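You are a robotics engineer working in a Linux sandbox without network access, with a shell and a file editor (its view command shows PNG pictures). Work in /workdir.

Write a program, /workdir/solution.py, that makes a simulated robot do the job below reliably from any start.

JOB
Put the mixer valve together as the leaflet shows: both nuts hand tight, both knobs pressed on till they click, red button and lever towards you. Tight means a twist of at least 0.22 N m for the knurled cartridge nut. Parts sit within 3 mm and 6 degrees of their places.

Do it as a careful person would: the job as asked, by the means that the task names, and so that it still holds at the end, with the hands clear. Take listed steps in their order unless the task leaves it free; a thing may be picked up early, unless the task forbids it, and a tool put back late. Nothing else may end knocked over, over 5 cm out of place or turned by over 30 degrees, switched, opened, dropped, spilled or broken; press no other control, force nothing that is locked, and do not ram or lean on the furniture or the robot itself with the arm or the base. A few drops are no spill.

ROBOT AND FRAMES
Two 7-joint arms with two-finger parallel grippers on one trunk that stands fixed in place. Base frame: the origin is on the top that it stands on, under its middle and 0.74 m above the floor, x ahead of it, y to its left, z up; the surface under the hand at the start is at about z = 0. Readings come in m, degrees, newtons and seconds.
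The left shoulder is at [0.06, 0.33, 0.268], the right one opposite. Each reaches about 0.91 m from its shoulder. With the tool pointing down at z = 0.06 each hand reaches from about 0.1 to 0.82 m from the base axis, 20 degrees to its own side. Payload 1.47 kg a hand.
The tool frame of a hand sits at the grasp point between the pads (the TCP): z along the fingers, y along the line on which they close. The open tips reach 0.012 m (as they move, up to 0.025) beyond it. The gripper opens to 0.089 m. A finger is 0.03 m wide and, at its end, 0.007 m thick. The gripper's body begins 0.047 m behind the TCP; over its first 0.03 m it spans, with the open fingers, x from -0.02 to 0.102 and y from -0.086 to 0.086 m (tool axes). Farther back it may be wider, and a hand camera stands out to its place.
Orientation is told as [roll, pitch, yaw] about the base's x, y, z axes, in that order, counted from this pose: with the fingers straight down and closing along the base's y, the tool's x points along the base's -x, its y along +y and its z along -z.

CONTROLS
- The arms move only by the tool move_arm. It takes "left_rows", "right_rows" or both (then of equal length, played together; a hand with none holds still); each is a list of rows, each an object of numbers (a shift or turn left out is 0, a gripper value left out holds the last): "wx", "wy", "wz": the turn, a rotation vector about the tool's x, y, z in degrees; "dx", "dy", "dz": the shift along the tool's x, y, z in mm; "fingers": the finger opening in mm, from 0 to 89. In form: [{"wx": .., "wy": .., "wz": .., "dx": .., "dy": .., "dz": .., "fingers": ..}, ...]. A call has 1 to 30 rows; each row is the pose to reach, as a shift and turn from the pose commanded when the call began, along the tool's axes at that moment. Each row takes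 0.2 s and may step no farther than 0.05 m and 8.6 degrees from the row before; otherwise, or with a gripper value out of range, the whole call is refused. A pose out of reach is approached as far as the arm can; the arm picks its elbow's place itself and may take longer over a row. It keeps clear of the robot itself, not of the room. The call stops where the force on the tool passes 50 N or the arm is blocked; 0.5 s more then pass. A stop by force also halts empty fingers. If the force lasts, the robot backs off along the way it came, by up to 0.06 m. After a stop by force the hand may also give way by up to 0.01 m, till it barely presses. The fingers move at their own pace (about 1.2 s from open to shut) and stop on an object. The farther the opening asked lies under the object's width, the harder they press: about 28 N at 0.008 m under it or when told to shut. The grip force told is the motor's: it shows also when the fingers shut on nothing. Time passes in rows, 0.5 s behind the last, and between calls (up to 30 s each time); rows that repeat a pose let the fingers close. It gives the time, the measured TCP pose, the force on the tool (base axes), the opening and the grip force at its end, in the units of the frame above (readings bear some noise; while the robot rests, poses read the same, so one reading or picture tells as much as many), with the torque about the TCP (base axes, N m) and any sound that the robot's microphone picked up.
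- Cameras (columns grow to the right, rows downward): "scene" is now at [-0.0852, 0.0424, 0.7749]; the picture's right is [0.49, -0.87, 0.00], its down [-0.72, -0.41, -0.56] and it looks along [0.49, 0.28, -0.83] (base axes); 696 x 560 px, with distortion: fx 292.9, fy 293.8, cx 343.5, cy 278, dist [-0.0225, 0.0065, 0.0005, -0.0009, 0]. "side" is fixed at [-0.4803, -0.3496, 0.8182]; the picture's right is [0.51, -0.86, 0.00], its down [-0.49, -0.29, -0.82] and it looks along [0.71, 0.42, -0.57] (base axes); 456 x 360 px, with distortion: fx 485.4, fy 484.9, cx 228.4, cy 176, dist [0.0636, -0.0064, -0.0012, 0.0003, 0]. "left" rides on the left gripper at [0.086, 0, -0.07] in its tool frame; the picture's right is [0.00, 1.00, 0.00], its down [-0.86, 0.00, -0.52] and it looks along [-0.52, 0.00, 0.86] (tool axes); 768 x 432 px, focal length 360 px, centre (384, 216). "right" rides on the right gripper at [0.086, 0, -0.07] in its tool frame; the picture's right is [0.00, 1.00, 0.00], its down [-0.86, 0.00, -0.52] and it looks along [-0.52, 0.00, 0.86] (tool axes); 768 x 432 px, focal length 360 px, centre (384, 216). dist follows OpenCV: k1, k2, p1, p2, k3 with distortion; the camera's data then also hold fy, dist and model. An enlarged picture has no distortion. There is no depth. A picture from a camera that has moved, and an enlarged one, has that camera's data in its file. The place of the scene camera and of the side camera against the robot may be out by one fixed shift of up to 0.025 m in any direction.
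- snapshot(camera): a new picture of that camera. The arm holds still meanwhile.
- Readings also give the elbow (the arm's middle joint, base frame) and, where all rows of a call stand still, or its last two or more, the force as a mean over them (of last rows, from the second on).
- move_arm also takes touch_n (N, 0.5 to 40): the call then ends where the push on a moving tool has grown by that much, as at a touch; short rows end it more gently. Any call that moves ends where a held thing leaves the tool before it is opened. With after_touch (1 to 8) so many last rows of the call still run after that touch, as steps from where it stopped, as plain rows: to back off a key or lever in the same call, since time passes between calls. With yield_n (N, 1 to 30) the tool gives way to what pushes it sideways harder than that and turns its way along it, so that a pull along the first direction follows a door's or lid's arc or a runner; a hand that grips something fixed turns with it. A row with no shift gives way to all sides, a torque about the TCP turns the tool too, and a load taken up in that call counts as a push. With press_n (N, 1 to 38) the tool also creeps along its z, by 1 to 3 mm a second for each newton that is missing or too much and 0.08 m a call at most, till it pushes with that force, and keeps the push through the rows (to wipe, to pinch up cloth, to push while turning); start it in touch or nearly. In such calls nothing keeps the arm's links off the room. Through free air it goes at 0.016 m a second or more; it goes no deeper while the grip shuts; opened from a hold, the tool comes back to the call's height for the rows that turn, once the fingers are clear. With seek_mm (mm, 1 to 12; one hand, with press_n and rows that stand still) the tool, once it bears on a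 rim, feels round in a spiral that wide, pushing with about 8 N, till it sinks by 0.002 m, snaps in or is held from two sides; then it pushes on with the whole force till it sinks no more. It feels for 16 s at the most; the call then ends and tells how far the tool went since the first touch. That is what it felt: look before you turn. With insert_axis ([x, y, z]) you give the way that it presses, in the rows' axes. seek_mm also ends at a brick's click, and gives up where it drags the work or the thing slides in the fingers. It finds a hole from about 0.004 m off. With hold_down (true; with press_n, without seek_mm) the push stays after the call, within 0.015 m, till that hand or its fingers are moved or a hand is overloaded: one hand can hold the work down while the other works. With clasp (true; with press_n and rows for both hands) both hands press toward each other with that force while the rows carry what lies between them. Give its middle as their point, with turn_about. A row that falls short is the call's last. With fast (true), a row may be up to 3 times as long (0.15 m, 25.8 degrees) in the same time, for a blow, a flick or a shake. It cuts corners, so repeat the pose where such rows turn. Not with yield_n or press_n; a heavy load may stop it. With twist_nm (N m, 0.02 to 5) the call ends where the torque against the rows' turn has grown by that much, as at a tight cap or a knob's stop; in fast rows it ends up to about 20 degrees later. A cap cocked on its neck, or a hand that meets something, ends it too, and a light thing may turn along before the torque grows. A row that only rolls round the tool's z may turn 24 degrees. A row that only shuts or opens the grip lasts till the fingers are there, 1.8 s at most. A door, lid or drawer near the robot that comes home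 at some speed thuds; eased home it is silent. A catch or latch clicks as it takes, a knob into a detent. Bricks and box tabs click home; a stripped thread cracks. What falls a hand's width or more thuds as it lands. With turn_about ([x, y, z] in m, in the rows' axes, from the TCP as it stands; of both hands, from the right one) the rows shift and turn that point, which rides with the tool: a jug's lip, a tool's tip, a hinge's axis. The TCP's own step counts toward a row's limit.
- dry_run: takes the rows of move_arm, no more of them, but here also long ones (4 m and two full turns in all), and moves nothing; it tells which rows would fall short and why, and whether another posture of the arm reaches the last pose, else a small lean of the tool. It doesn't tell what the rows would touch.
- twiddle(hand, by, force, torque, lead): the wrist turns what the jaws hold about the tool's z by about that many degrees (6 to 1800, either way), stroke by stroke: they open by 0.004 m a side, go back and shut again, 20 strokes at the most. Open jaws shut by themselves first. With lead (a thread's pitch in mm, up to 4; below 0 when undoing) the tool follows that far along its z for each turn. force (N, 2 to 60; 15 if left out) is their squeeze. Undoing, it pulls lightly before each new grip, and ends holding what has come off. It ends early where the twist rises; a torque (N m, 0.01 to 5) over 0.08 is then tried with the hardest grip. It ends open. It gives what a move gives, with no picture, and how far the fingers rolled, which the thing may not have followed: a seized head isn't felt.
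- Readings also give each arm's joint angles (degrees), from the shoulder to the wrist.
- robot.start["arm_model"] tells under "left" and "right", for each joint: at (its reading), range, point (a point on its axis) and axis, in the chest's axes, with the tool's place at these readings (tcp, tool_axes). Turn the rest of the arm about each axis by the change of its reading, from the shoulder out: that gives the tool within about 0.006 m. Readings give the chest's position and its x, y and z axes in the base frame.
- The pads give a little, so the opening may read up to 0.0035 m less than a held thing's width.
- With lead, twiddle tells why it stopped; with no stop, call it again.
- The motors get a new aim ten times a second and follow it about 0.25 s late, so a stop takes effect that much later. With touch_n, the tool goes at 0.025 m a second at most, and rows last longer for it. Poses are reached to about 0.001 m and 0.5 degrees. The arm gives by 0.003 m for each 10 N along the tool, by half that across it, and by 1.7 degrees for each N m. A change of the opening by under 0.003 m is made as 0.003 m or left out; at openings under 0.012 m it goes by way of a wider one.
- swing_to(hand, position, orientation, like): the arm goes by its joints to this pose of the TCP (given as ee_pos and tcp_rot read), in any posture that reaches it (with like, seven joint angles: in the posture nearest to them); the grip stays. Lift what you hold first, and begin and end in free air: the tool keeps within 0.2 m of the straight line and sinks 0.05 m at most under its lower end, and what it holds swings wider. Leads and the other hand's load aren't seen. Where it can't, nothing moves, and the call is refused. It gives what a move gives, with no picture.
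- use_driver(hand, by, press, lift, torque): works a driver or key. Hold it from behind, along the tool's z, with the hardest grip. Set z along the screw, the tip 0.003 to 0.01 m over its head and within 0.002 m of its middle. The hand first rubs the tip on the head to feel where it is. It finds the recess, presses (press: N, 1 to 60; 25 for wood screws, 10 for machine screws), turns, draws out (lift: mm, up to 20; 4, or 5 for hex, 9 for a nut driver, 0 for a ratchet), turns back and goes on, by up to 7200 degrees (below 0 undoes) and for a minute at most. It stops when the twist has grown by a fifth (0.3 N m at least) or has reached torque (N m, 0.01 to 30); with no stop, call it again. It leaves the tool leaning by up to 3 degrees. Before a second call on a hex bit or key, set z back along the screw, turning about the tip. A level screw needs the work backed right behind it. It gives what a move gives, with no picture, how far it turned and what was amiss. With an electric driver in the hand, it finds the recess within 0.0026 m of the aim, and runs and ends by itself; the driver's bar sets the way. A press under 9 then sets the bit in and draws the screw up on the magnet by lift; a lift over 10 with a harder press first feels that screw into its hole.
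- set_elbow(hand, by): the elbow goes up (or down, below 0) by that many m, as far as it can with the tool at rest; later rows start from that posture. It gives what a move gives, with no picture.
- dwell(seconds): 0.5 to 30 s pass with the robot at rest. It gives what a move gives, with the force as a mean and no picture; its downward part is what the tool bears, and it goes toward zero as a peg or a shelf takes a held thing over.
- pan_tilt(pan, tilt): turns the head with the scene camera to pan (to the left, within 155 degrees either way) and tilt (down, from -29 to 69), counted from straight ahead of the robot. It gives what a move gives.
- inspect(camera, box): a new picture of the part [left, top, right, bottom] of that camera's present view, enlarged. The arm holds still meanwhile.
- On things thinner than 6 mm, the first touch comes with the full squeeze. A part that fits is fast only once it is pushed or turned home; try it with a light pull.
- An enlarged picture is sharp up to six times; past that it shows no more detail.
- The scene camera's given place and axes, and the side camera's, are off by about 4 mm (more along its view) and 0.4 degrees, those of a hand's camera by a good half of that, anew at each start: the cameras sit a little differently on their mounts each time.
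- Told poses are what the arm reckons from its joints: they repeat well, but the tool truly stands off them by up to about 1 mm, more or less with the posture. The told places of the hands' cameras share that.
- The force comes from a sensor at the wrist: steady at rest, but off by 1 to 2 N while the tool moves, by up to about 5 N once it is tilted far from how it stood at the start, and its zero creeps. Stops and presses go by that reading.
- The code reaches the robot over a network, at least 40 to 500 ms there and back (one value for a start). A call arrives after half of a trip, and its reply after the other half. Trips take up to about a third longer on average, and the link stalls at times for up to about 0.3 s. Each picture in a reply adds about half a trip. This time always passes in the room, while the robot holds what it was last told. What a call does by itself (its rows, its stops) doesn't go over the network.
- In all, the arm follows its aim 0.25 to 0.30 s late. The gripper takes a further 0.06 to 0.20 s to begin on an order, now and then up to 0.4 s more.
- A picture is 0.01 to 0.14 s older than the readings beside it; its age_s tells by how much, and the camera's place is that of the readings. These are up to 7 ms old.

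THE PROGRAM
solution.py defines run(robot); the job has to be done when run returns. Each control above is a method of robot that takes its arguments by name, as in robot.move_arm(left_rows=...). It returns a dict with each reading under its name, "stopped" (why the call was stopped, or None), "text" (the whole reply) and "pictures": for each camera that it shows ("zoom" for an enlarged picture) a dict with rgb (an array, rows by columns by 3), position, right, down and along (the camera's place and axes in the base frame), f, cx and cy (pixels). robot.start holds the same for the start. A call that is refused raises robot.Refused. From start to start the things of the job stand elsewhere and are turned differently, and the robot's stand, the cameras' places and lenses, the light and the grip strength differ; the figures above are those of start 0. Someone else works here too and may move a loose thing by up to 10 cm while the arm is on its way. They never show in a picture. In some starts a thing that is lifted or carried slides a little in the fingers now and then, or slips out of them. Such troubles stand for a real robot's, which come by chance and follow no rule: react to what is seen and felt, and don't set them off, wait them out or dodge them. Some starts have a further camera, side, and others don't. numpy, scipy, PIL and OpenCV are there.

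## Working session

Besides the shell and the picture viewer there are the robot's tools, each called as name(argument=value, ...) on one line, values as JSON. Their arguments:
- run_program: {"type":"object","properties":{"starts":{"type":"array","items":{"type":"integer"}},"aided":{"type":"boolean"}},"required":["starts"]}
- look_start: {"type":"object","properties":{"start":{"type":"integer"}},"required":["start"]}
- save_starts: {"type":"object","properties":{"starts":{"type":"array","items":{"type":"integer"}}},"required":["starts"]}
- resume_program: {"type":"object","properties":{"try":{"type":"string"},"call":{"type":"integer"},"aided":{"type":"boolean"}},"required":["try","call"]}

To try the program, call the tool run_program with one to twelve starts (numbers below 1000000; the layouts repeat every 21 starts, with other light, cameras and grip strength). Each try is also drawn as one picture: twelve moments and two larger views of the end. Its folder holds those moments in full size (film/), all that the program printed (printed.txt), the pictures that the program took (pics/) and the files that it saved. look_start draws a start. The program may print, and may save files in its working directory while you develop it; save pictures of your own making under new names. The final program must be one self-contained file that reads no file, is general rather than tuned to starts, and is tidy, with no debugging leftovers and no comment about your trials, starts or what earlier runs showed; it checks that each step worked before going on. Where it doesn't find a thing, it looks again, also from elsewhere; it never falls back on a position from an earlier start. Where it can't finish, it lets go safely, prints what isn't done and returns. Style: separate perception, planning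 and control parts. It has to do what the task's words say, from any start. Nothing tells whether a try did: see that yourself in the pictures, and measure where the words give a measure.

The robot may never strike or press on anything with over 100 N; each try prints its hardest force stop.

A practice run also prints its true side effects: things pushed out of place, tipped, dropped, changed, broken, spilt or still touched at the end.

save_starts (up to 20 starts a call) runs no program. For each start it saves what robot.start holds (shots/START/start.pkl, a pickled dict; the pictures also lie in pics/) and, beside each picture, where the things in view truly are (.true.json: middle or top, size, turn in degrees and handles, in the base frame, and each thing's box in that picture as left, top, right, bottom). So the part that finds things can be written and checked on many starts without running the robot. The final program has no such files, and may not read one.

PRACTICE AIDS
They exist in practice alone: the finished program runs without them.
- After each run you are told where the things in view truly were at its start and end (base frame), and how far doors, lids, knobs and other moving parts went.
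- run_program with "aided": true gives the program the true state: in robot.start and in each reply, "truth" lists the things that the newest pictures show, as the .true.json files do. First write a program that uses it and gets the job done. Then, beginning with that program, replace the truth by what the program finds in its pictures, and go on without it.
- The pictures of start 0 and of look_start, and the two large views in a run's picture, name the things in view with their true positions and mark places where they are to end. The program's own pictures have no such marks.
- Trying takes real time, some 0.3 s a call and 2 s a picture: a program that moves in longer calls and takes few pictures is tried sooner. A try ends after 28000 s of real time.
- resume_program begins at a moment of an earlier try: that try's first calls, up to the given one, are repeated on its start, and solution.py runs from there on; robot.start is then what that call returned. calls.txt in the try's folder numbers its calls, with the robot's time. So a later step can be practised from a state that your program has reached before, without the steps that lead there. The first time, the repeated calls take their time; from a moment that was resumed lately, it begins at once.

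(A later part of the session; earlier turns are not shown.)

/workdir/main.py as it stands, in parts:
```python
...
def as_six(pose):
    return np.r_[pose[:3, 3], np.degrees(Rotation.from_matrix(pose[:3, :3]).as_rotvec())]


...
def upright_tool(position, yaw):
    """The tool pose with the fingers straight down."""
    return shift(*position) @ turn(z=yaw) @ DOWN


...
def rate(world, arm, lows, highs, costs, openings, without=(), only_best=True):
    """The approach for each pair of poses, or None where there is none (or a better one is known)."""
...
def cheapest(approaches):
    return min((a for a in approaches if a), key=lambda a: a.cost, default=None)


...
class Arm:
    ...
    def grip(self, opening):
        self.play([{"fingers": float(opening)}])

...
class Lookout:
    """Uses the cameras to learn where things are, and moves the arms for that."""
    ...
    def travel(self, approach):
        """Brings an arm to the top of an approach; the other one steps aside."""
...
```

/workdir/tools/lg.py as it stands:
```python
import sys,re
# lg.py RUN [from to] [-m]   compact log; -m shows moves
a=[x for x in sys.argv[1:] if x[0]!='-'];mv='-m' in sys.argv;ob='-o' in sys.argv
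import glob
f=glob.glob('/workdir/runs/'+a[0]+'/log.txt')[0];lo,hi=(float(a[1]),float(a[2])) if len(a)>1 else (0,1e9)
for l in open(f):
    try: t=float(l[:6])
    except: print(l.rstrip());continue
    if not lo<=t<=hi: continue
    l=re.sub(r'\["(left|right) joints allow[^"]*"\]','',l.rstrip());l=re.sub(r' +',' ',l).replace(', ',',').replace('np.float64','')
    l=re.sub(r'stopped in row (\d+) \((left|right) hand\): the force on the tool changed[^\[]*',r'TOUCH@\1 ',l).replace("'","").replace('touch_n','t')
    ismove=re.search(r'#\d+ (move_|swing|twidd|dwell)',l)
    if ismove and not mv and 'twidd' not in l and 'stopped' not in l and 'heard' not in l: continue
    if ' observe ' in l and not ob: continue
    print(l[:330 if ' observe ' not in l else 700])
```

run_program(starts=[143,110,111,112,113,114,115,116])

```text
start 143: the program ran to its end; ended at 695 s after 279 calls; force stops 0; side effects: none; picture: runs/021_start143/film.png
truly, at the start (base frame, m): white thermostatic cartridge middle [0.108, -0.136, 0.031], turned 18.0 degrees; chrome sleeve middle [0.42, 0.292, 0.023], turned 45.0 degrees; blue flow cartridge middle [0.37, 0.265, 0.031], turned -76.0 degrees; chrome sleeve middle [0.3, 0.003, 0.023], turned 144.0 degrees; red stop ring middle [0.441, 0.143, 0.005], turned 122.0 degrees; chrome face plate middle [0.173, 0.197, 0.012], turned 53.0 degrees; knurled cartridge nut middle [0.108, -0.037, 0.008], turned 179.0 degrees; temperature knob middle [0.531, 0.276, 0.015], turned -90.0 degrees; knurled cartridge nut middle [0.222, -0.204, 0.008], turned 175.0 degrees; lever knob middle [-0.042, 0.087, 0.015], turned -38.0 degrees; leaflet middle [0.486, -0.051, 0.133], turned -127.0 degrees
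truly, at the end (base frame, m): white thermostatic cartridge middle [0.284, 0.101, 0.079], turned 78.0 degrees; chrome sleeve middle [0.284, 0.1, 0.071], turned 1.0 degrees; blue flow cartridge middle [0.225, 0.041, 0.079], turned -61.0 degrees; chrome sleeve middle [0.225, 0.041, 0.071], turned 144.0 degrees; red stop ring middle [0.284, 0.1, 0.086], turned 77.0 degrees; chrome face plate middle [0.254, 0.071, 0.073], turned -135.0 degrees; knurled cartridge nut middle [0.284, 0.1, 0.074], turned -139.0 degrees; temperature knob middle [0.282, 0.102, 0.109], turned -135.0 degrees; knurled cartridge nut middle [0.225, 0.041, 0.074], turned -174.0 degrees; lever knob middle [0.215, 0.051, 0.109], turned -136.0 degrees; leaflet middle [0.486, -0.051, 0.133], turned -127.0 degrees
131 set_down cartridge nut
622 set_down lever knob
The mixer valve is assembled.
t 694.6 real 1816 cpu 54

start 110: the program ran to its end; ended at 608 s after 273 calls; force stops 0; side effects: none; picture: runs/021_start110/film.png
truly, at the start (base frame, m): white thermostatic cartridge middle [0.231, 0.161, 0.031], turned -136.0 degrees; chrome sleeve middle [0.407, 0.139, 0.023], turned -8.0 degrees; blue flow cartridge middle [0.099, 0.065, 0.031], turned 156.0 degrees; chrome sleeve middle [0.079, -0.224, 0.023], turned -83.0 degrees; red stop ring middle [0.473, 0.18, 0.005], turned 64.0 degrees; chrome face plate middle [0.24, 0.29, 0.005], turned -41.0 degrees; knurled cartridge nut middle [0.389, 0.24, 0.008], turned -122.0 degrees; temperature knob middle [0.342, 0.349, 0.015], turned -93.0 degrees; knurled cartridge nut middle [0.298, 0.006, 0.008], turned 91.0 degrees; lever knob middle [0.233, -0.071, 0.015], turned -144.0 degrees; leaflet middle [0.46, -0.068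, 0.133], turned -133.0 degrees
truly, at the end (base frame, m): white thermostatic cartridge middle [0.285, 0.1, 0.079], turned -151.0 degrees; chrome sleeve middle [0.284, 0.101, 0.071], turned -8.0 degrees; blue flow cartridge middle [0.225, 0.041, 0.079], turned 141.0 degrees; chrome sleeve middle [0.225, 0.042, 0.071], turned -43.0 degrees; red stop ring middle [0.284, 0.1, 0.086], turned 78.0 degrees; chrome face plate middle [0.255, 0.071, 0.073], turned -135.0 degrees; knurled cartridge nut middle [0.284, 0.1, 0.074], turned -139.0 degrees; temperature knob middle [0.282, 0.102, 0.109], turned -135.0 degrees; knurled cartridge nut middle [0.225, 0.041, 0.074], turned 72.0 degrees; lever knob middle [0.215, 0.051, 0.109], turned -135.0 degrees; leaflet middle [0.46, -0.068, 0.133], turned -133.0 degrees
409 fit Setback('the fingers missed the sleeve')
445 search; The mixer valve is assembled.
t 608.0 real 1598 cpu 53

start 111: the program ran to its end; ended at 1021 s after 299 calls; force stops 0; side effects: bv heat knob is still touched; picture: runs/021_start111/film.png
truly, at the start (base frame, m): white thermostatic cartridge middle [0.249, -0.009, 0.031], turned 112.0 degrees; chrome sleeve middle [0.449, 0.299, 0.023], turned 78.0 degrees; blue flow cartridge middle [0.391, 0.273, 0.031], turned 130.0 degrees; chrome sleeve middle [0.096, -0.019, 0.023], turned -18.0 degrees; red stop ring middle [0.541, 0.359, 0.005], turned 110.0 degrees; chrome face plate middle [0.243, 0.314, 0.005], turned 50.0 degrees; knurled cartridge nut middle [0.545, 0.275, 0.008], turned 44.0 degrees; temperature knob middle [0.392, 0.418, 0.015], turned -147.0 degrees; knurled cartridge nut middle [0.269, -0.155, 0.008], turned -110.0 degrees; lever knob middle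 [0.204, 0.164, 0.015], turned 47.0 degrees; leaflet middle [0.583, 0.025, 0.133], turned -122.0 degrees
truly, at the end (base frame, m): white thermostatic cartridge middle [0.426, 0.171, 0.079], turned 97.0 degrees; chrome sleeve middle [0.426, 0.17, 0.071], turned 63.0 degrees; blue flow cartridge middle [0.367, 0.111, 0.079], turned 116.0 degrees; chrome sleeve middle [0.366, 0.111, 0.071], turned 0.0 degrees; red stop ring middle [0.426, 0.171, 0.086], turned 108.0 degrees; chrome face plate middle [0.396, 0.14, 0.073], turned -136.0 degrees; knurled cartridge nut middle [0.366, 0.112, 0.074], turned 11.0 degrees; temperature knob middle [0.435, 0.463, 0.075], turned 165.0 degrees; knurled cartridge nut middle [0.426, 0.171, 0.074], turned -176.0 degrees; lever knob middle [0.204, 0.164, 0.015], turned 47.0 degrees
486 set_down sleeve
614 travel Slipped('the temperature knob slipped from the fingers')
629 search; 634 search; 777 set_down temperature knob
891 fit Slipped('the temperature knob slipped from the fingers')
895 search; 1013 set_down temperature knob
DEV CUT
t 1020.7 real 2705 cpu 347

start 112: the program ran to its end; ended at 616 s after 258 calls; force stops 0; side effects: none; picture: runs/021_start112/film.png
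truly, at the start (base frame, m): white thermostatic cartridge middle [0.208, 0.266, 0.031], turned 86.0 degrees; chrome sleeve middle [0.606, 0.299, 0.023], turned 126.0 degrees; blue flow cartridge middle [0.406, 0.475, 0.031], turned 144.0 degrees; chrome sleeve middle [0.123, 0.198, 0.023], turned -7.0 degrees; red stop ring middle [0.403, 0.258, 0.005], turned -97.0 degrees; chrome face plate middle [0.314, 0.393, 0.005], turned -38.0 degrees; knurled cartridge nut middle [0.579, 0.236, 0.008], turned -126.0 degrees; temperature knob middle [0.683, 0.384, 0.015], turned -111.0 degrees; knurled cartridge nut middle [0.125, 0.056, 0.008], turned 168.0 degrees; lever knob middle [0.157, -0.033, 0.015], turned -52.0 degrees; leaflet middle [0.593, 0.02, 0.133], turned -141.0 degrees
truly, at the end (base frame, m): white thermostatic cartridge middle [0.426, 0.171, 0.079], turned 56.0 degrees; chrome sleeve middle [0.426, 0.171, 0.071], turned 96.0 degrees; blue flow cartridge middle [0.366, 0.112, 0.079], turned 69.0 degrees; chrome sleeve middle [0.367, 0.112, 0.071], turned -40.0 degrees; red stop ring middle [0.426, 0.171, 0.086], turned -127.0 degrees; chrome face plate middle [0.397, 0.141, 0.073], turned -135.0 degrees; knurled cartridge nut middle [0.366, 0.112, 0.074], turned -160.0 degrees; temperature knob middle [0.424, 0.173, 0.109], turned -136.0 degrees; knurled cartridge nut middle [0.426, 0.171, 0.074], turned -120.0 degrees; lever knob middle [0.357, 0.122, 0.109], turned -136.0 degrees
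The mixer valve is assembled.
t 615.9 real 1569 cpu 37

start 113: the program ran to its end; ended at 548 s after 375 calls; force stops 0; side effects: none; picture: runs/021_start113/film.png
truly, at the start (base frame, m): white thermostatic cartridge middle [0.153, 0.255, 0.031], turned -141.0 degrees; chrome sleeve middle [0.5, 0.31, 0.023], turned -79.0 degrees; blue flow cartridge middle [0.473, 0.394, 0.031], turned -142.0 degrees; chrome sleeve middle [0.406, 0.043, 0.023], turned 122.0 degrees; red stop ring middle [0.757, 0.272, 0.005], turned 83.0 degrees; chrome face plate middle [0.269, 0.352, 0.005], turned 17.0 degrees; knurled cartridge nut middle [0.663, 0.216, 0.008], turned -133.0 degrees; temperature knob middle [0.595, 0.334, 0.015], turned -133.0 degrees; knurled cartridge nut middle [0.093, -0.064, 0.008], turned -169.0 degrees; lever knob middle [0.199, 0.01, 0.015], turned -44.0 degrees; leaflet middle [0.545, -0.042, 0.133], turned -134.0 degrees
truly, at the end (base frame, m): white thermostatic cartridge middle [0.153, 0.255, 0.031], turned -141.0 degrees; chrome sleeve middle [0.5, 0.31, 0.023], turned -79.0 degrees; blue flow cartridge middle [0.473, 0.394, 0.031], turned -142.0 degrees; chrome sleeve middle [0.406, 0.043, 0.023], turned 122.0 degrees; red stop ring middle [0.757, 0.272, 0.005], turned 83.0 degrees; chrome face plate middle [0.269, 0.352, 0.005], turned 17.0 degrees; knurled cartridge nut middle [0.663, 0.216, 0.008], turned -133.0 degrees; temperature knob middle [0.595, 0.334, 0.015], turned -133.0 degrees; knurled cartridge nut middle [0.093, -0.064, 0.008], turned -169.0 degrees; lever knob middle [0.199, 0.01, 0.015], turned -44.0 degrees
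50 travel Setback("the right arm can't go that way")
60 travel Setback("the right arm can't go that way")
82 fit Setback('the fingers missed the white cartridge')
85 travel Setback("the right arm can't go that way")
147 fit Setback("the white cartridge can't be reached")
200 fit Setback("the white cartridge can't be reached")
258 fit Setback("the white cartridge can't be reached")
319 fit Setback("the white cartridge can't be reached")
366 fit Setback("the white cartridge can't be reached")
430 fit Setback("the white cartridge can't be reached")
487 fit Setback("the white cartridge can't be reached")
547 fit Setback("the white cartridge can't be reached")
547 carry_out GiveUp(Setback("the white cartridge can't be reached"))
Stopped: the white cartridge can't be reached. Not done: white cartridge into the hot bore, blue cartridge into the cold bore, nut on the hot side, nut on the cold side, stop ring on the white cartridge, sleeve on the hot side, sleeve on the cold side, face plate, temperature knob, lever knob.
t 546.9 real 1257 cpu 79

start 114: the program ran to its end; ended at 599 s after 263 calls; force stops 0; side effects: none; picture: runs/021_start114/film.png
truly, at the start (base frame, m): white thermostatic cartridge middle [0.229, 0.128, 0.031], turned -66.0 degrees; chrome sleeve middle [0.586, 0.282, 0.023], turned -100.0 degrees; blue flow cartridge middle [0.701, 0.259, 0.031], turned -32.0 degrees; chrome sleeve middle [0.26, -0.043, 0.023], turned 123.0 degrees; red stop ring middle [0.593, 0.452, 0.005], turned 147.0 degrees; chrome face plate middle [0.312, 0.312, 0.011], turned -157.0 degrees; knurled cartridge nut middle [0.479, 0.378, 0.008], turned 127.0 degrees; temperature knob middle [0.53, 0.155, 0.015], turned -8.0 degrees; knurled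 cartridge nut middle [0.212, 0.206, 0.008], turned -83.0 degrees; lever knob middle [0.335, -0.216, 0.015], turned 106.0 degrees; leaflet middle [0.565, -0.029, 0.133], turned -136.0 degrees
truly, at the end (base frame, m): white thermostatic cartridge middle [0.426, 0.171, 0.079], turned -74.0 degrees; chrome sleeve middle [0.367, 0.112, 0.071], turned -130.0 degrees; blue flow cartridge middle [0.366, 0.111, 0.079], turned -47.0 degrees; chrome sleeve middle [0.427, 0.172, 0.071], turned 153.0 degrees; red stop ring middle [0.426, 0.171, 0.086], turned 73.0 degrees; chrome face plate middle [0.397, 0.141, 0.073], turned -135.0 degrees; knurled cartridge nut middle [0.366, 0.112, 0.074], turned 68.0 degrees; temperature knob middle [0.424, 0.173, 0.109], turned -134.0 degrees; knurled cartridge nut middle [0.426, 0.171, 0.074], turned -147.0 degrees; lever knob middle [0.357, 0.121, 0.109], turned -136.0 degrees
52 fit Slipped('the white cartridge slipped from the fingers')
56 search; The mixer valve is assembled.
t 599.0 real 1613 cpu 61

start 115: the program ran to its end; ended at 639 s after 254 calls; force stops 0; side effects: none; picture: runs/021_start115/film.png
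truly, at the start (base frame, m): white thermostatic cartridge middle [0.16, 0.109, 0.031], turned -11.0 degrees; chrome sleeve middle [0.589, 0.275, 0.023], turned 110.0 degrees; blue flow cartridge middle [0.461, 0.328, 0.031], turned 102.0 degrees; chrome sleeve middle [0.222, 0.246, 0.023], turned 51.0 degrees; red stop ring middle [0.643, 0.397, 0.005], turned 119.0 degrees; chrome face plate middle [0.29, 0.33, 0.012], turned -56.0 degrees; knurled cartridge nut middle [0.498, 0.379, 0.008], turned -70.0 degrees; temperature knob middle [0.704, 0.276, 0.015], turned -40.0 degrees; knurled cartridge nut middle [0.225, 0.041, 0.008], turned -95.0 degrees; lever knob middle [0.169, -0.08, 0.015], turned 101.0 degrees; leaflet middle [0.472, -0.089, 0.133], turned -116.0 degrees
truly, at the end (base frame, m): white thermostatic cartridge middle [0.426, 0.171, 0.079], turned -41.0 degrees; chrome sleeve middle [0.366, 0.113, 0.071], turned -145.0 degrees; blue flow cartridge middle [0.366, 0.111, 0.079], turned 72.0 degrees; chrome sleeve middle [0.426, 0.172, 0.071], turned 50.0 degrees; red stop ring middle [0.426, 0.171, 0.086], turned 45.0 degrees; chrome face plate middle [0.396, 0.143, 0.073], turned -135.0 degrees; knurled cartridge nut middle [0.426, 0.171, 0.074], turned -148.0 degrees; temperature knob middle [0.424, 0.173, 0.109], turned -135.0 degrees; knurled cartridge nut middle [0.366, 0.112, 0.074], turned -140.0 degrees; lever knob middle [0.357, 0.121, 0.109], turned -135.0 degrees
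591 search; The mixer valve is assembled.
t 638.5 real 1697 cpu 36

start 116: the program ran to its end; ended at 774 s after 344 calls; force stops 0; side effects: none; picture: runs/021_start116/film.png
truly, at the start (base frame, m): white thermostatic cartridge middle [0.189, 0.02, 0.031], turned -81.0 degrees; chrome sleeve middle [0.276, 0.407, 0.023], turned -114.0 degrees; blue flow cartridge middle [0.308, 0.537, 0.031], turned 115.0 degrees; chrome sleeve middle [0.419, -0.165, 0.023], turned -4.0 degrees; red stop ring middle [0.205, 0.345, 0.005], turned 80.0 degrees; chrome face plate middle [0.255, 0.17, 0.017], turned -90.0 degrees; knurled cartridge nut middle [0.385, 0.453, 0.008], turned 77.0 degrees; temperature knob middle [0.156, 0.208, 0.015], turned -80.0 degrees; knurled cartridge nut middle [0.21, -0.104, 0.008], turned -135.0 degrees; lever knob middle [0.421, 0.004, 0.015], turned -1.0 degrees; leaflet middle [0.624, 0.215, 0.133], turned -96.0 degrees
truly, at the end (base frame, m): white thermostatic cartridge middle [0.38, 0.222, 0.079], turned -97.0 degrees; chrome sleeve middle [0.276, 0.407, 0.023], turned -114.0 degrees; blue flow cartridge middle [0.38, 0.138, 0.079], turned 55.0 degrees; chrome sleeve middle [0.419, -0.165, 0.023], turned -4.0 degrees; red stop ring middle [0.205, 0.345, 0.005], turned 80.0 degrees; chrome face plate middle [0.279, -0.129, 0.005], turned -90.0 degrees; knurled cartridge nut middle [0.38, 0.222, 0.074], turned 28.0 degrees; temperature knob middle [0.156, 0.208, 0.015], turned -80.0 degrees; knurled cartridge nut middle [0.38, 0.138, 0.074], turned -122.0 degrees; lever knob middle [0.421, 0.004, 0.015], turned -1.0 degrees; leaflet middle [0.624, 0.215, 0.133], turned -96.0 degrees
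383 fit Setback('the fingers missed the stop ring')
399 fit Setback('the fingers missed the stop ring')
414 fit Setback('the fingers missed the stop ring')
414 search; 439 fit Setback('the fingers missed the stop ring')
439 search; 477 fit Setback('the fingers missed the stop ring')
477 search; 486 search; 491 search; 520 fit Setback('the fingers missed the stop ring')
520 search; 526 search; 538 search; 568 search; 580 search; 585 search; 619 set_down face plate
632 search; 636 search; 645 search; 668 search; 674 search; 682 search; 687 search; 692 search; 698 search; 707 search; 718 search; 724 search; 735 search; 740 search; 745 search; 748 search; 759 search; 762 search; 766 search; 769 search; 774 fit GiveUp("I can't find the stop ring")
Stopped: I can't find the stop ring. Not done: stop ring on the white cartridge, sleeve on the hot side, sleeve on the cold side, face plate, temperature knob, lever knob.
t 773.5 real 1969 cpu 184
```

```bash
cd /workdir; python3 tools/lg.py 021_start113 25 150 -m | cut -c1-250 | head -70
```

```text
 27.7 #24 swing r -> [404.4,130.3,155.1] [0.0,-0.1,124.7] q [55,24,-2,98,1,58,108] dq 2 F [0.3,0.2,0.2] Mz 0.0 w 88.8
 27.7 #25 mount error [ 2.01 -2.33 -5.93 0.04 -0.04 -0.02] valve [ 395.84 141.47 0. -0. -0. -135.06] [0.8,0.73,0.73]
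 27.7 #25 mount vs nominal right [ 1.41 -1.18 -5.12 0.01 -0.02 -0.01]
 30.5 #26 swing l -> [201.4,188.2,630.3] [0.1,-0.1,28.3] q [46,-17,0,56,0,141,-106] dq 1 F [0.1,-0.1,-0.1] Mz 0.0 w 88.8
 33.2 #27 swing r -> [159.8,-157.0,630.2] [-0.1,-0.1,132.2] q [54,-17,3,56,2,140,106] dq 6 F [0.1,0.3,0.1] Mz 0.0 w 88.8
 33.2 #36 scene shift [10.9,2.6,-12.4]
 33.2 #36 leaflet 0.91 [546.8,-40.5,0.0,-0.0,-0.0,-133.5]
 33.2 #36 === STEP white cartridge into the hot bore
 33.2 #36 plan_grasp 0.3s (right,61.69,detours 0,[152.5,254.7,54.0],lean 0,[81,35,0,98,0,47,-9])
 39.4 #37 move_ r (1,{fingers: 31.1}) -> [159.9,-156.7,629.9] [0.0,-0.1,132.2] q [54,-17,3,56,2,140,106] F [0.1,0.3,0.3] Mz 0.0 w 31.2
 41.1 #38 swing l -> [111.2,137.0,629.8] [0.1,-0.1,-1.4] q [73,-17,1,56,0,140,-107] dq 2 F [0.0,-0.2,0.2] Mz 0.0 w 88.8
 44.3 #39 swing r -> [359.8,190.1,279.4] [0.1,-0.2,-110.8] q [58,26,4,74,-2,80,-8] dq 4 F [0.0,0.1,0.3] Mz 0.0 w 31.2
 44.3 #40 REFUSED swing_to it found no way there; nothing moved
 47.0 #41 move_ r (10,{dx: 9.6,dy: -110.5,dz: 68.6,wx: 0.1,wy: 0.1,wz: -10.5}) -> [260.0,238.1,210.7] [0.0,-0.1,-100.4] q [64,27,8,84,-4,70,-6] F [0.1,-0.2,-0.1] Mz 0.0 w 31.2
 49.7 #42 move_ r (10,{dx: -2.9,dy: -108.7,dz: 66.7,wy: 0.1,wz: -10.4}) -> [162.8,255.6,150.6] [0.0,0.0,-91.1] q [72,28,10,92,-5,60,-6] F [-0.5,0.1,0.0] Mz 0.0 w 31.2 [right hand out of reach,approached as far as the arm can: row 10 (row 10: the arm 
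 49.7 #42 EXC in travel Setback("the right arm cant go that way")
 49.7 #42 plan_grasp 0.3s (right,52.39,detours 0,[152.5,254.7,54.0],lean 0,[81,35,0,98,0,47,66])
 50.9 #43 move_ r (1,{fingers: 31.1}) -> [163.0,255.6,150.7] [0.0,0.1,-91.1] q [72,28,10,92,-5,60,-6] F [-0.4,0.2,0.2] Mz 0.0 w 31.2
 52.3 #44 swing r -> [215.4,249.6,280.0] [-0.2,0.2,-99.5] q [74,25,2,75,-1,80,-5] dq 2 F [-0.3,-0.1,0.0] Mz 0.0 w 31.2
 52.3 #45 REFUSED swing_to it found no way there; nothing moved
 55.1 #46 move_ r (10,{dx: 4.0,dy: -20.4,dz: 43.4,wy: -0.1,wz: 20.4}) -> [195.6,257.5,236.6] [0.1,-0.3,-119.6] q [77,26,0,80,0,74,17] F [0.1,-0.1,0.5] Mz 0.0 w 31.2
 57.8 #47 move_ r (10,{dx: -7.8,dy: -17.7,dz: 42.6,wx: 0.3,wy: 0.3,wz: 20.8}) -> [176.3,258.7,193.6] [-0.1,-0.1,-140.6] q [80,27,-2,87,1,66,39] F [-0.2,0.3,0.3] Mz 0.01 w 31.2
 60.0 #48 move_ r (10,{dx: -16.9,dy: -10.4,dz: 41.4,wx: -0.1,wy: 0.1,wz: 20.3}) -> [164.7,257.7,169.7] [-0.1,-0.1,-152.1] q [82,27,-3,90,2,63,51] F [-0.1,-0.4,0.0] Mz 0.0 w 31.2 [right hand out of reach,approached as far as the arm can: row 7 (row 7:
 60.0 #48 EXC in travel Setback("the right arm cant go that way")
 60.0 #48 plan_grasp 0.3s (right,60.07,detours 0,[152.5,254.7,54.0],lean 0,[81,35,0,98,0,47,-114])
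 61.1 #49 move_ r (1,{fingers: 31.1}) -> [164.7,257.7,169.7] [-0.1,-0.1,-152.1] q [82,27,-3,90,2,63,51] F [-0.2,-0.1,0.2] Mz 0.0 w 31.2
 65.3 #50 swing r -> [360.0,189.5,279.4] [0.0,0.1,-5.9] q [57,26,5,75,-2,80,-113] dq 5 F [-0.2,-0.1,0.2] Mz 0.0 w 31.2
 65.3 #51 REFUSED swing_to it found no way there; nothing moved
 68.1 #52 move_ r (10,{dx: 104.6,dy: 37.8,dz: 68.6,wz: -10.6}) -> [259.9,237.8,211.3] [-0.2,-0.2,4.8] q [65,27,7,84,-4,70,-112] F [0.1,-0.1,0.0] Mz 0.0 w 31.2
 70.8 #53 move_ r (10,{dx: 105.8,dy: 26.1,dz: 66.8,wx: -0.2,wy: 0.2,wz: -10.2}) -> [160.5,255.1,149.6] [0.0,0.3,13.9] q [70,28,12,92,-6,60,-110] F [-0.2,0.0,0.2] Mz 0.01 w 31.2 [right hand out of reach,approached as far as the arm can: row 10 (row 10
 70.8 #55 refind white cartridge 0.79 [152.2,254.3,0.0] y0.0 t0.0 was white cartridge 0.78 [151.9,254.7,0.0] y0.0 t0.0
 70.8 #55 plan_grasp 0.2s (right,31.4,detours 0,[152.2,254.3,54.0],lean 0,[81,35,0,98,0,47,-114])
 73.3 #56 move_ r (1,{fingers: 31.1}) -> [160.9,255.1,149.8] [0.0,0.3,13.9] q [70,28,12,92,-6,60,-110] F [-0.3,0.1,0.2] Mz 0.0 w 31.2
 74.2 #57 move_ r (3,{dx: 8.4,dy: 1.4,dz: 50.8,wy: -0.3,wz: -1.1}) {t: 4.0} -> [160.6,255.4,148.5] [0.0,0.3,13.9] q [70,28,12,92,-6,60,-110] F [-0.2,0.4,0.1] Mz 0.0 w 31.2 [right hand out of reach,approached as far as the arm can: row 1 (row 1: the a
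 77.7 #58 move_ r (24,{dx: 7.9,dy: 1.0,dz: 94.5,wy: -0.3,wz: -1.1}) {t: 4.0} -> [156.4,255.1,98.7] [0.0,0.3,14.4] q [72,32,10,96,-6,53,-110] F [-0.1,-0.2,0.3] Mz 0.01 w 31.2 ["right hand out of reach,approached as far as the arm can: row 14 (row 14: 
 79.2 #59 move_ r (1,{fingers: 0.0}) -> [156.4,255.1,98.8] [0.0,0.3,14.4] q [72,32,10,96,-6,53,-110] F [-0.1,0.1,0.3] Mz 0.01 w 0.0
 80.6 #60 move_ r (1,{fingers: 31.1}) -> [156.4,255.1,98.7] [0.0,0.2,14.4] q [72,32,10,96,-6,53,-110] F [-0.3,-0.2,0.1] Mz 0.0 w 30.8
 81.7 #61 move_ r (4,{dx: 4.4,dy: 0.3,dz: -45.3,wy: -0.2,wz: -0.6}) -> [154.4,254.9,114.7] [0.0,-0.2,14.9] q [72,30,10,95,-6,55,-110] F [-0.2,-0.1,0.1] Mz 0.01 w 30.8 [right hand out of reach,approached as far as the arm can: row 2 (row 2: the arm wo
 81.7 #62 EXC in fit Setback(the fingers missed the white cartridge)
 81.7 #62 plan_grasp 0.2s (right,30.31,detours 0,[153.2,255.1,54.0],lean 0,[81,35,0,97,0,47,-114])
 84.0 #63 move_ r (1,{fingers: 31.1}) -> [154.6,254.9,114.4] [0.0,-0.2,14.9] q [72,30,10,95,-6,55,-110] F [-0.1,-0.1,0.3] Mz 0.01 w 30.8
 84.0 #64 REFUSED swing_to it found no way there; nothing moved
 85.2 #65 move_ r (10,{dx: 1.0,dy: 0.4,dz: -26.6,wx: 0.1,wy: 0.2,wz: -0.1}) -> [154.6,254.9,114.4] [0.0,-0.2,14.9] q [72,30,10,95,-6,55,-110] F [-0.3,-0.1,0.3] Mz 0.0 w 30.8 [right hand out of reach,approached as far as the arm can: row 2 (row 2: the
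 85.2 #65 EXC in travel Setback("the right arm cant go that way")
 85.2 #65 plan_grasp 0.2s (right,60.85,detours 0,[153.2,255.1,54.0],lean 0,[52,41,35,96,-29,52,-96])
 86.3 #66 move_ r (1,{fingers: 31.1}) -> [154.6,254.9,114.4] [0.0,-0.2,14.9] q [72,30,10,95,-6,55,-110] F [-0.3,-0.1,0.3] Mz 0.0 w 30.8
 87.8 #67 swing r -> [360.0,189.7,280.3] [0.0,0.3,-10.0] q [57,26,4,74,-2,80,-109] dq 4 F [-0.4,0.3,0.4] Mz 0.0 w 30.8
 87.8 #68 REFUSED swing_to it found no way there; nothing moved
 90.5 #69 move_ r (10,{dx: 64.8,dy: 20.5,dz: 58.9,wx: 1.5,wy: -0.9,wz: -7.9}) -> [299.5,221.6,221.3] [-1.6,-0.8,-2.4] q [62,28,7,81,-5,73,-108] F [0.1,0.0,0.0] Mz 0.0 w 30.8
 93.3 #70 move_ r (10,{dx: 77.3,dy: 20.7,dz: 46.6,wx: -0.2,wy: 0.1,wz: -9.4}) -> [223.8,243.2,173.1] [-1.5,-0.3,7.3] q [68,28,8,88,-5,65,-110] F [-0.3,-0.1,0.0] Mz 0.01 w 30.8
 95.5 #71 move_ r (8,{dx: 68.7,dy: 21.6,dz: 28.2,wx: -1.5,wy: 0.2,wz: -7.7}) -> [162.1,254.5,146.6] [-0.4,-0.1,13.9] q [71,29,12,92,-7,60,-110] F [-0.4,-0.4,0.5] Mz 0.0 w 30.8 [right hand out of reach,approached as far as the arm can: row 8 (row 8: t
 95.5 #73 refind white cartridge 0.81 [152.3,254.7,0.0] y0.0 t0.0 was white cartridge 0.68 [152.6,254.9,0.0] y0.0 t0.0
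 95.5 #73 refind white cartridge 0.81 [152.3,254.7,0.0] y0.0 t0.0 was white cartridge 0.69 [153.2,255.1,0.0] y0.0 t0.0
 95.5 #73 plan_grasp 0.2s (right,61.85,detours 0,[152.3,254.7,54.0],lean 0,[52,41,35,96,-29,52,-96])
 98.3 #74 move_ r (1,{fingers: 31.1}) -> [162.3,254.5,146.9] [-0.4,-0.1,13.9] q [71,29,12,92,-7,60,-110] F [-0.3,-0.2,0.4] Mz 0.0 w 30.8
 100.5 #75 swing r -> [358.7,190.1,280.2] [-0.1,0.0,-10.5] q [58,26,2,74,-1,80,-109] dq 2 F [-0.1,-0.3,0.6] Mz 0.0 w 30.8
 100.5 #76 REFUSED swing_to it found no way there; nothing moved
 104.1 #77 move_ r (10,{dx: 62.7,dy: 18.9,dz: 58.1,wx: 1.6,wy: -0.7,wz: -7.8}) -> [302.2,219.5,222.1] [-1.4,-0.5,-2.8] q [62,27,6,81,-4,73,-109] F [0.0,0.1,0.2] Mz 0.01 w 30.8
 106.8 #78 move_ r (10,{dx: 75.2,dy: 20.4,dz: 46.2,wx: 0.3,wy: -0.3,wz: -9.0}) -> [227.5,241.6,174.8] [-2.0,-0.6,6.2] q [67,28,9,88,-6,66,-108] F [-0.4,-0.6,0.6] Mz 0.01 w 30.8
 109.3 #79 move_ r (9,{dx: 73.6,dy: 22.2,dz: 29.3,wx: -2.0,wy: 0.4,wz: -8.8}) -> [162.0,254.1,146.4] [-0.5,-0.3,14.0] q [71,28,11,92,-6,60,-110] F [-0.1,0.1,-0.1] Mz 0.01 w 30.8 [right hand out of reach,approached as far as the arm can: row 9 (row 9:
 109.3 #81 refind white cartridge 0.81 [152.6,254.8,0.0] y0.0 t0.0 was white cartridge 0.67 [152.5,254.7,0.0] y0.0 t0.0
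 109.3 #81 refind white cartridge 0.81 [152.6,254.8,0.0] y0.0 t0.0 was white cartridge 0.81 [152.3,254.7,0.0] y0.0 t0.0
 109.3 #81 plan_grasp 0.3s (right,61.54,detours 0,[152.6,254.8,54.0],lean 0,[52,41,35,96,-29,52,-96])
 111.9 #82 move_ r (1,{fingers: 31.1}) -> [162.1,254.1,146.6] [-0.5,-0.3,14.0] q [71,28,11,92,-6,60,-110] F [0.0,0.1,-0.3] Mz 0.01 w 30.8
 113.3 #83 swing r -> [359.7,189.8,280.5] [0.0,0.0,-10.1] q [56,26,5,75,-2,80,-109] dq 5 F [0.2,-0.3,-0.1] Mz 0.0 w 30.8
 113.3 #84 REFUSED swing_to it found no way there; nothing moved
 116.1 #85 move_ r (10,{dx: 68.1,dy: 20.7,dz: 61.2,wx: 1.6,wy: -0.7,wz: -8.2}) -> [296.4,222.5,218.9] [-1.7,-0.7,-2.2] q [63,27,6,81,-4,73,-108] F [0.4,-0.2,0.7] Mz 0.0 w 30.8
 118.8 #86 move_ r (10,{dx: 80.9,dy: 21.2,dz: 47.3,wx: -0.4,wy: -0.1,wz: -9.9}) -> [217.2,244.8,170.6] [-1.3,-0.5,7.7] q [67,28,10,89,-6,65,-109] F [-0.1,-0.5,0.3] Mz 0.0 w 30.8
 120.8 #87 move_ r (7,{dx: 62.9,dy: 19.1,dz: 25.6,wx: -1.3,wy: 0.4,wz: -7.3}) -> [160.7,253.9,146.4] [0.0,-0.1,14.2] q [70,28,13,93,-7,59,-110] F [0.3,0.3,0.0] Mz 0.01 w 30.8 [right hand out of reach,approached as far as the arm can: row 7 (row 7: th
 120.8 #89 refind white cartridge 0.81 [152.6,254.6,0.0] y0.0 t0.0 was white cartridge 0.67 [152.0,254.8,0.0] y0.0 t0.0
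```

```bash
cd /workdir; python3 tools/lg.py 021_start116 365 440 -m | cut -c1-220 | grep -v swing | head -60
```

```text
 371.2 #130 refind stop ring 0.98 [205.0,346.4,0.0] y0.0 t0.0 was stop ring 0.97 [205.4,346.0,0.0] y0.0 t0.0
 371.2 #130 plan_grasp 0.2s (right,19.47,detours 0,[205.0,346.4,26.7],lean 0,[78,59,0,60,0,61,3])
 373.9 #131 move_ r (1,{fingers: 42.6}) -> [205.1,346.7,116.9] [-0.1,0.0,-105.1] q [77,54,2,55,-1,71,4] F [0.2,0.4,-0.4] Mz 0.0 w 42.8
 376.3 #132 move_ r (2,{dx: -0.3,dy: 0.1,dz: 45.2,wx: -0.1,wz: -0.1}) {t: 4.0} -> [205.4,345.9,71.3] [-0.1,0.0,-105.1] q [77,56,2,59,-2,66,4] F [-0.2,0.4,-0.4] Mz 0.01 w 42.8
 378.5 #133 move_ r (12,{dx: 0.4,dy: -0.4,dz: 44.6,wx: -0.1,wz: -0.1}) {t: 4.0} -> [205.6,346.3,46.9] [-0.1,0.0,-105.1] q [77,58,2,60,-2,63,4] F [-0.1,0.5,-0.6] Mz 0.01 w 42.8 ["right hand out of reach,approached as far 
 379.9 #134 move_ r (1,{fingers: 0.0}) -> [205.5,346.3,47.0] [-0.1,0.1,-105.1] q [77,58,2,60,-2,63,4] F [-0.2,0.6,-0.7] Mz 0.01 w 0.0
 381.6 #135 move_ r (1,{fingers: 42.6}) -> [205.6,346.3,46.9] [-0.1,0.1,-105.1] q [77,58,2,60,-2,63,4] F [-0.1,0.4,-0.8] Mz 0.01 w 42.5
 383.3 #136 move_ r (5,{dy: -0.7,dz: -69.8,wx: -0.1,wy: -0.1,wz: -0.1}) -> [204.2,346.9,116.9] [0.2,-0.2,-104.6] q [77,54,2,55,-2,72,3] F [0.3,0.3,-0.5] Mz 0.0 w 42.5
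 383.3 #137 EXC in fit Setback(the fingers missed the stop ring)
 383.3 #137 plan_grasp 0.1s (right,19.59,detours 0,[204.4,346.6,26.7],lean 0,[78,59,0,60,0,61,3])
 385.8 #138 move_ r (1,{fingers: 42.6}) -> [204.4,346.9,116.8] [0.2,-0.2,-104.6] q [77,54,2,55,-2,72,3] F [-0.3,0.5,-0.5] Mz 0.0 w 42.5
 386.6 #141 refind stop ring 0.98 [204.8,346.3,0.0] y0.0 t0.0 was stop ring 0.85 [205.0,346.0,0.0] y0.0 t0.0
 386.6 #141 refind stop ring 0.98 [204.8,346.3,0.0] y0.0 t0.0 was stop ring 0.85 [204.4,346.6,0.0] y0.0 t0.0
 386.6 #141 plan_grasp 0.2s (right,19.54,detours 0,[204.8,346.3,26.7],lean 0,[78,59,0,60,0,61,3])
 389.5 #142 move_ r (1,{fingers: 42.6}) -> [204.4,346.9,116.7] [0.2,-0.2,-105.1] q [77,54,2,55,-2,72,4] F [0.0,0.3,-0.6] Mz 0.0 w 42.5
 391.9 #143 move_ r (2,{dx: -0.3,dy: 0.4,dz: 45.0,wx: 0.2,wy: 0.2,wz: -0.1}) {t: 4.0} -> [205.1,345.9,72.0] [-0.1,0.1,-105.1] q [76,56,2,59,-2,65,4] F [-0.2,0.5,-0.3] Mz 0.01 w 42.5
 394.1 #144 move_ r (12,{dx: 0.3,dy: -0.3,dz: 45.3,wx: -0.1,wy: -0.1,wz: -0.1}) {t: 4.0} -> [205.0,346.6,46.4] [-0.1,0.2,-105.1] q [76,58,2,60,-2,63,4] F [0.0,0.4,-0.4] Mz 0.01 w 42.5 ["right hand out of reach,approached
 395.9 #145 move_ r (1,{fingers: 0.0}) -> [204.7,346.7,46.6] [-0.1,0.2,-104.9] q [76,58,2,60,-2,63,4] F [-0.1,0.2,-0.6] Mz 0.01 w 0.0
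 397.6 #146 move_ r (1,{fingers: 42.6}) -> [204.7,346.7,46.6] [-0.1,0.2,-104.9] q [76,58,2,60,-2,63,4] F [0.2,0.2,-0.6] Mz 0.01 w 42.5
 399.2 #147 move_ r (5,{dx: -0.1,dy: 0.1,dz: -70.1,wx: -0.1,wy: -0.2,wz: 0.1}) -> [204.6,346.0,116.4] [-0.1,0.2,-104.9] q [76,53,3,56,-2,71,4] F [0.1,0.4,-0.6] Mz 0.0 w 42.5
 399.2 #148 EXC in fit Setback(the fingers missed the stop ring)
 399.2 #148 plan_grasp 0.2s (right,19.55,detours 0,[204.8,346.3,26.7],lean 0,[78,59,0,60,0,61,3])
 401.4 #149 move_ r (1,{fingers: 42.6}) -> [204.7,346.1,116.7] [-0.1,0.2,-104.9] q [76,53,3,56,-2,71,4] F [0.1,0.3,-0.5] Mz 0.0 w 42.5
 402.2 #152 refind stop ring 0.98 [205.0,346.5,0.0] y0.0 t0.0 was stop ring 0.74 [204.6,346.5,0.0] y0.0 t0.0
 402.2 #152 refind stop ring 0.98 [205.0,346.5,0.0] y0.0 t0.0 was stop ring 0.74 [204.8,346.3,0.0] y0.0 t0.0
 402.2 #152 plan_grasp 0.2s (right,19.55,detours 0,[205.0,346.5,26.7],lean 0,[78,59,0,60,0,61,3])
 404.8 #153 move_ r (1,{fingers: 42.6}) -> [204.7,346.1,116.7] [-0.1,0.2,-104.9] q [76,53,3,56,-2,71,4] F [-0.1,0.2,-0.7] Mz 0.0 w 42.5
 407.2 #154 move_ r (2,{dx: 0.3,dy: 0.3,dz: 45.0,wx: -0.1,wy: -0.2,wz: 0.1}) {t: 4.0} -> [205.1,346.6,71.8] [0.2,-0.2,-104.9] q [76,56,3,58,-3,66,4] F [-0.1,0.2,-0.4] Mz 0.0 w 42.5
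 409.4 #155 move_ r (12,{dx: 0.1,dy: -0.2,dz: 45.1,wx: 0.2,wy: 0.2,wz: 0.1}) {t: 4.0} -> [204.9,346.4,46.5] [0.2,-0.2,-104.9] q [76,58,3,59,-3,64,4] F [-0.3,0.0,-0.5] Mz 0.0 w 42.5 ["right hand out of reach,approached as
 410.8 #156 move_ r (1,{fingers: 0.0}) -> [205.0,346.4,46.5] [0.2,-0.2,-105.4] q [76,58,3,59,-3,64,5] F [-0.1,0.0,-0.6] Mz 0.0 w 0.0
 412.5 #157 move_ r (1,{fingers: 42.6}) -> [205.0,346.4,46.4] [0.2,-0.2,-105.4] q [76,58,3,59,-3,64,5] F [0.1,0.1,-0.5] Mz 0.01 w 42.8
 414.1 #158 move_ r (5,{dx: -0.1,dy: 0.2,dz: -70.3,wx: 0.2,wy: 0.2,wz: -0.4}) -> [205.5,346.1,116.1] [-0.1,0.1,-104.9] q [76,53,4,56,-3,71,4] F [-0.2,0.3,-0.9] Mz 0.01 w 42.8
 414.1 #159 EXC in fit Setback(the fingers missed the stop ring)
 414.1 #159 plan_search 0.1s (right,-0.58,detours 0,[215.4,249.6,240.0],lean 0,[75,25,0,81,0,74,135])
 420.4 #162 plan_grasp 0.2s (right,31.37,detours 0,[206.2,346.6,26.7],lean 0,[78,59,0,60,0,61,3])
 423.1 #163 move_ r (1,{fingers: 42.6}) -> [215.6,249.7,240.0] [-0.2,-0.1,120.2] q [75,25,0,81,0,73,135] F [0.0,0.1,-0.4] Mz 0.01 w 42.8
 427.6 #167 refind stop ring 0.98 [204.8,346.3,0.0] y0.0 t0.0 was stop ring 0.64 [205.0,346.6,0.0] y0.0 t0.0
 427.6 #167 plan_grasp 0.2s (right,19.55,detours 0,[204.8,346.3,26.7],lean 0,[78,59,0,60,0,61,3])
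 430.0 #168 move_ r (1,{fingers: 42.6}) -> [206.4,346.6,117.1] [-0.1,-0.2,-105.2] q [77,54,2,55,-2,72,4] F [-0.1,0.2,-0.6] Mz 0.01 w 42.8
 432.5 #169 move_ r (2,{dx: -0.6,dy: -1.4,dz: 45.4,wx: -0.1,wy: 0.2,wz: -0.2}) {t: 4.0} -> [205.2,346.0,71.1] [0.3,0.0,-104.7] q [77,56,2,59,-2,66,4] F [0.0,0.3,-0.4] Mz 0.0 w 42.8
 434.7 #170 move_ r (12,{dx: 0.2,dy: -0.7,dz: 44.4,wx: 0.3,wz: 0.3}) {t: 4.0} -> [205.0,346.9,46.8] [0.3,0.1,-104.7] q [77,58,2,59,-3,63,4] F [-0.1,0.1,-0.5] Mz 0.0 w 42.8 ["right hand out of reach,approached as far as t
 436.1 #171 move_ r (1,{fingers: 0.0}) -> [204.1,346.4,47.0] [-0.2,0.2,-105.0] q [76,57,3,60,-2,62,4] F [0.2,0.2,-0.6] Mz 0.0 w 0.0
 437.8 #172 move_ r (1,{fingers: 42.6}) -> [204.2,346.4,46.9] [-0.2,0.2,-105.0] q [76,57,3,60,-2,62,4] F [0.2,0.3,-0.4] Mz 0.0 w 43.2
 439.4 #173 move_ r (5,{dx: 0.3,dy: 0.4,dz: -69.8,wx: -0.2,wy: -0.2}) -> [204.8,346.4,116.7] [0.0,0.0,-105.0] q [76,53,3,56,-3,71,4] F [0.1,0.4,-0.7] Mz 0.0 w 43.2
 439.4 #174 EXC in fit Setback(the fingers missed the stop ring)
 439.4 #174 plan_search 0.1s (right,-0.54,detours 0,[215.3,249.5,240.0],lean 0,[75,25,0,81,0,74,-135])
```

```bash
cd /workdir; grep -h -o "out of reach.*" runs/021_start113/log.txt runs/021_start116/log.txt | sed 's/row [0-9]*/row N/g' | sort | uniq -c | sort -rn | head; grep -l "out of reach" runs/*/log.txt; python3 tools/lg.py 021_start116 330 372 -m | cut -c1-200 | tail -12
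```

```text
     17 out of reach, approached as far as the arm can: row N (row N: the arm would meet the other arm; short by 0.01 m and 1.0 degrees)']
     13 out of reach, approached as far as the arm can: row N (row N: the arm would meet the other arm; short by 0.009 m and 1.0 degrees)']
      7 out of reach, approached as far as the arm can: row N (row N: the arm would meet the other arm; short by 0.008 m and 1.0 degrees)']
      5 out of reach, approached as far as the arm can: row N (row N: the arm would meet the robot's body; short by 0.005 m and 0.0 degrees)"]
      4 out of reach, approached as far as the arm can: row N (row N: the arm would meet the other arm; short by 0.007 m and 1.0 degrees)']
      4 out of reach, approached as far as the arm can: row N (row N: the arm would meet the other arm; short by 0.004 m and 0.0 degrees)']
      1 out of reach, approached as far as the arm can: row N (row N: the arm would meet the robot's body; short by 0.004 m and 0.0 degrees)"]
      1 out of reach, approached as far as the arm can: row N (row N: the arm would meet the robot's body; short by 0.003 m and 0.0 degrees)"]
      1 out of reach, approached as far as the arm can: row N (row N: the arm would meet the other arm; short by 0.016 m and 0.0 degrees)']
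      1 out of reach, approached as far as the arm can: row N (row N: the arm would meet the other arm; short by 0.012 m and 1.0 degrees)']
runs/018_start23/log.txt
runs/018_start24/log.txt
runs/020_start106/log.txt
runs/021_start110/log.txt
runs/021_start113/log.txt
runs/021_start116/log.txt
 360.3 #121 twidd l {by: 720,force: 25,torque: 0.35,lead: 1.5} -> [380.1,138.6,95.7] [-0.6,0.9,96.3] q [21,-6,10,148,2,37,-55] F [0.5,0.4,0.4] Mz 0.02 w 54.1 the twist at the wrist rose to the torque 
 361.3 #122 move_ l (1,{fingers: 48.0}) -> [380.1,138.6,95.7] [-0.6,0.9,96.3] q [21,-6,10,148,2,37,-55] F [0.6,0.4,0.4] Mz 0.02 w 47.9
 363.1 #123 move_ l (6,{dx: 1.1,dy: -0.7,dz: -69.0}) -> [379.5,138.7,164.8] [-0.7,0.9,96.3] q [22,-15,9,144,3,50,-56] F [0.3,0.5,0.2] Mz 0.01 w 47.9
 363.1 #124 on seat cartridge nut 0.77 [-0.42 -0.05 -0.69 0.39 0.81 0. ]
 363.1 #124 === STEP stop ring on the white cartridge
 363.1 #124 plan_grasp 0.2s (right,40.67,detours 0,[205.2,346.6,26.7],lean 0,[78,59,0,60,0,61,3])
 364.8 #125 move_ r (1,{fingers: 42.6}) -> [160.3,-156.8,629.8] [0.1,-0.1,135.2] q [54,-17,3,56,2,140,103] F [0.0,0.6,-0.5] Mz 0.0 w 42.8
 367.4 #126 swing l -> [15.4,166.3,420.0] [-0.1,0.0,19.4] q [103,-54,1,125,1,109,-57] dq 2 F [0.0,0.2,0.2] Mz 0.01 w 47.9
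 369.2 #127 swing r -> [261.6,155.9,450.9] [-0.7,-1.0,-165.1] q [64,18,4,56,0,106,53] dq 2 F [-0.2,0.2,-0.6] Mz 0.0 w 42.8
 371.2 #128 swing r -> [205.1,346.6,116.5] [-0.1,0.0,-105.1] q [77,54,2,55,-1,71,4] dq 2 F [0.2,0.4,-0.2] Mz 0.01 w 42.8
 371.2 #130 refind stop ring 0.98 [205.0,346.4,0.0] y0.0 t0.0 was stop ring 0.97 [205.4,346.0,0.0] y0.0 t0.0
 371.2 #130 plan_grasp 0.2s (right,19.47,detours 0,[205.0,346.4,26.7],lean 0,[78,59,0,60,0,61,3])
```

View /workdir/runs/021_start113/film.png

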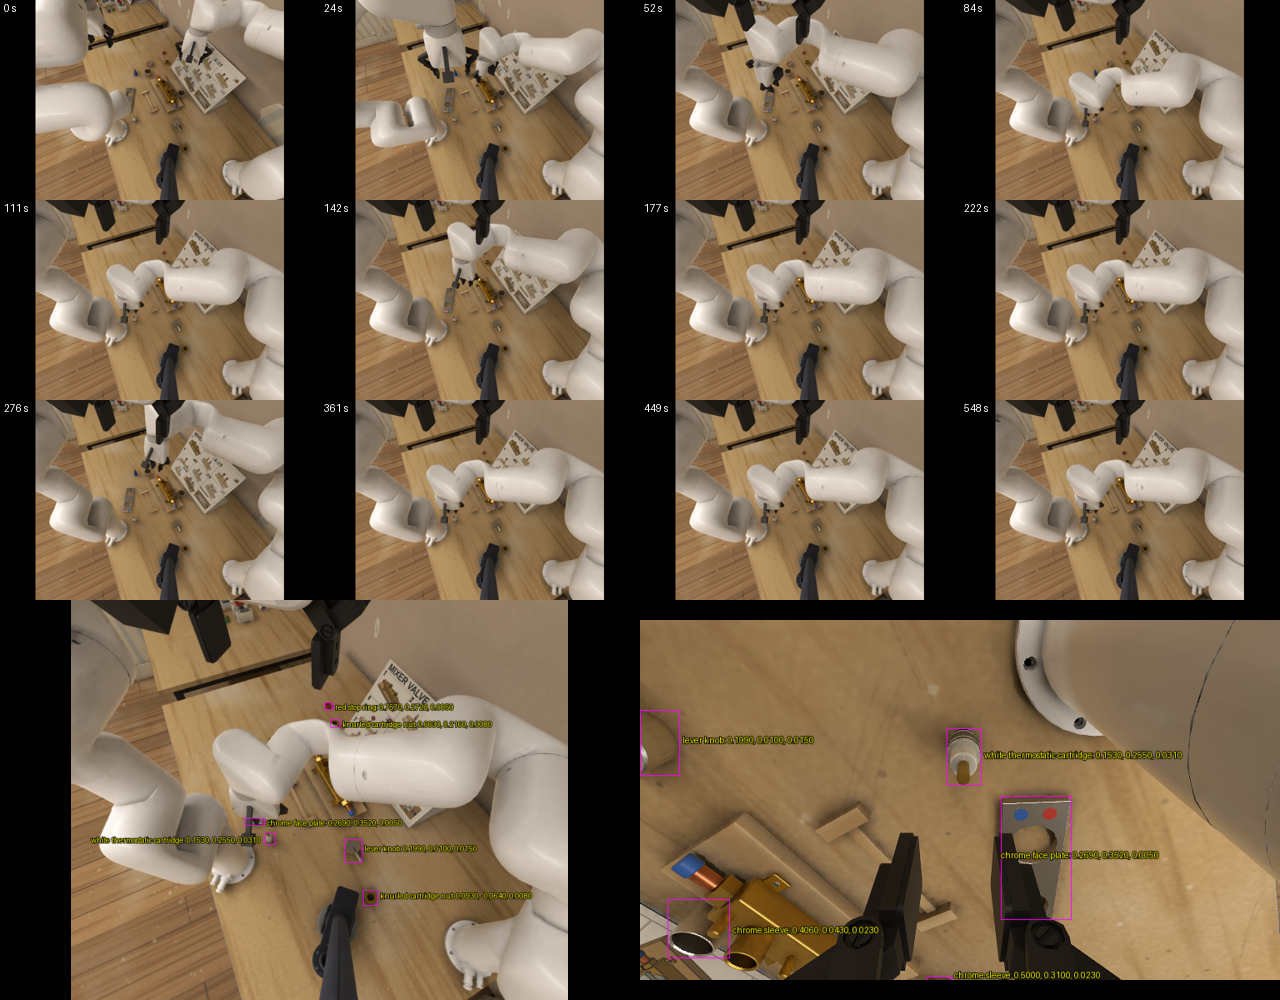

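```bash
cd /workdir; cat tools/build.py; cat > tools/x_dry.py <<'E'
def EXTRA(M,L,state,keep):
    import numpy as np,pickle
    def run(robot):
        lk=M.Lookout(robot);w=lk.world;left,right=lk.arms
        def go(arm,pose):
            a=M.cheapest(M.rate(w,arm,pose[None],pose[None],np.zeros(1),[arm.opening]));lk.travel(a)
        right.grip(43)
        go(right,M.upright_tool(np.array([280,250,200.]),-105))
        def dry(arm,poses):
            rows=[dict(zip(M.ROW_KEYS,M.as_six(M.inv(arm.pose)@p).tolist())) for p in poses]
            return robot.dry_run(**{arm.hand+'_rows':rows})
        r=dry(right,[M.upright_tool(np.array([205,346,z]),-105) for z in np.arange(120,10,-4.)])
        print({k:v for k,v in r.items() if k!='pictures'})
        r=dry(right,[M.upright_tool(np.array([x,346,27]),-105) for x in np.arange(260,150,-4.)])
        print(r['text'])
        r=dry(right,[M.upright_tool(np.array([x,346,27]),-105) for x in (260,150,260,170,260)])
        print(r['text'])
        r=dry(right,[M.upright_tool(np.array([x,346,27]),-105) for x in (260,250)])
        print({k:v for k,v in r.items() if k!='pictures'})
    M.run=run
E
python3 tools/build.py tools/x_dry.py
```

```text
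import sys;sys.path.insert(0,'/workdir/tools')
import dev
extra=open(sys.argv[1]).read() if len(sys.argv)>1 else 'EXTRA=None\n'
open('/workdir/solution.py','w').write('SOURCE='+repr(dev.src)+'\n'+extra+open('/workdir/tools/wrap.py').read())
```

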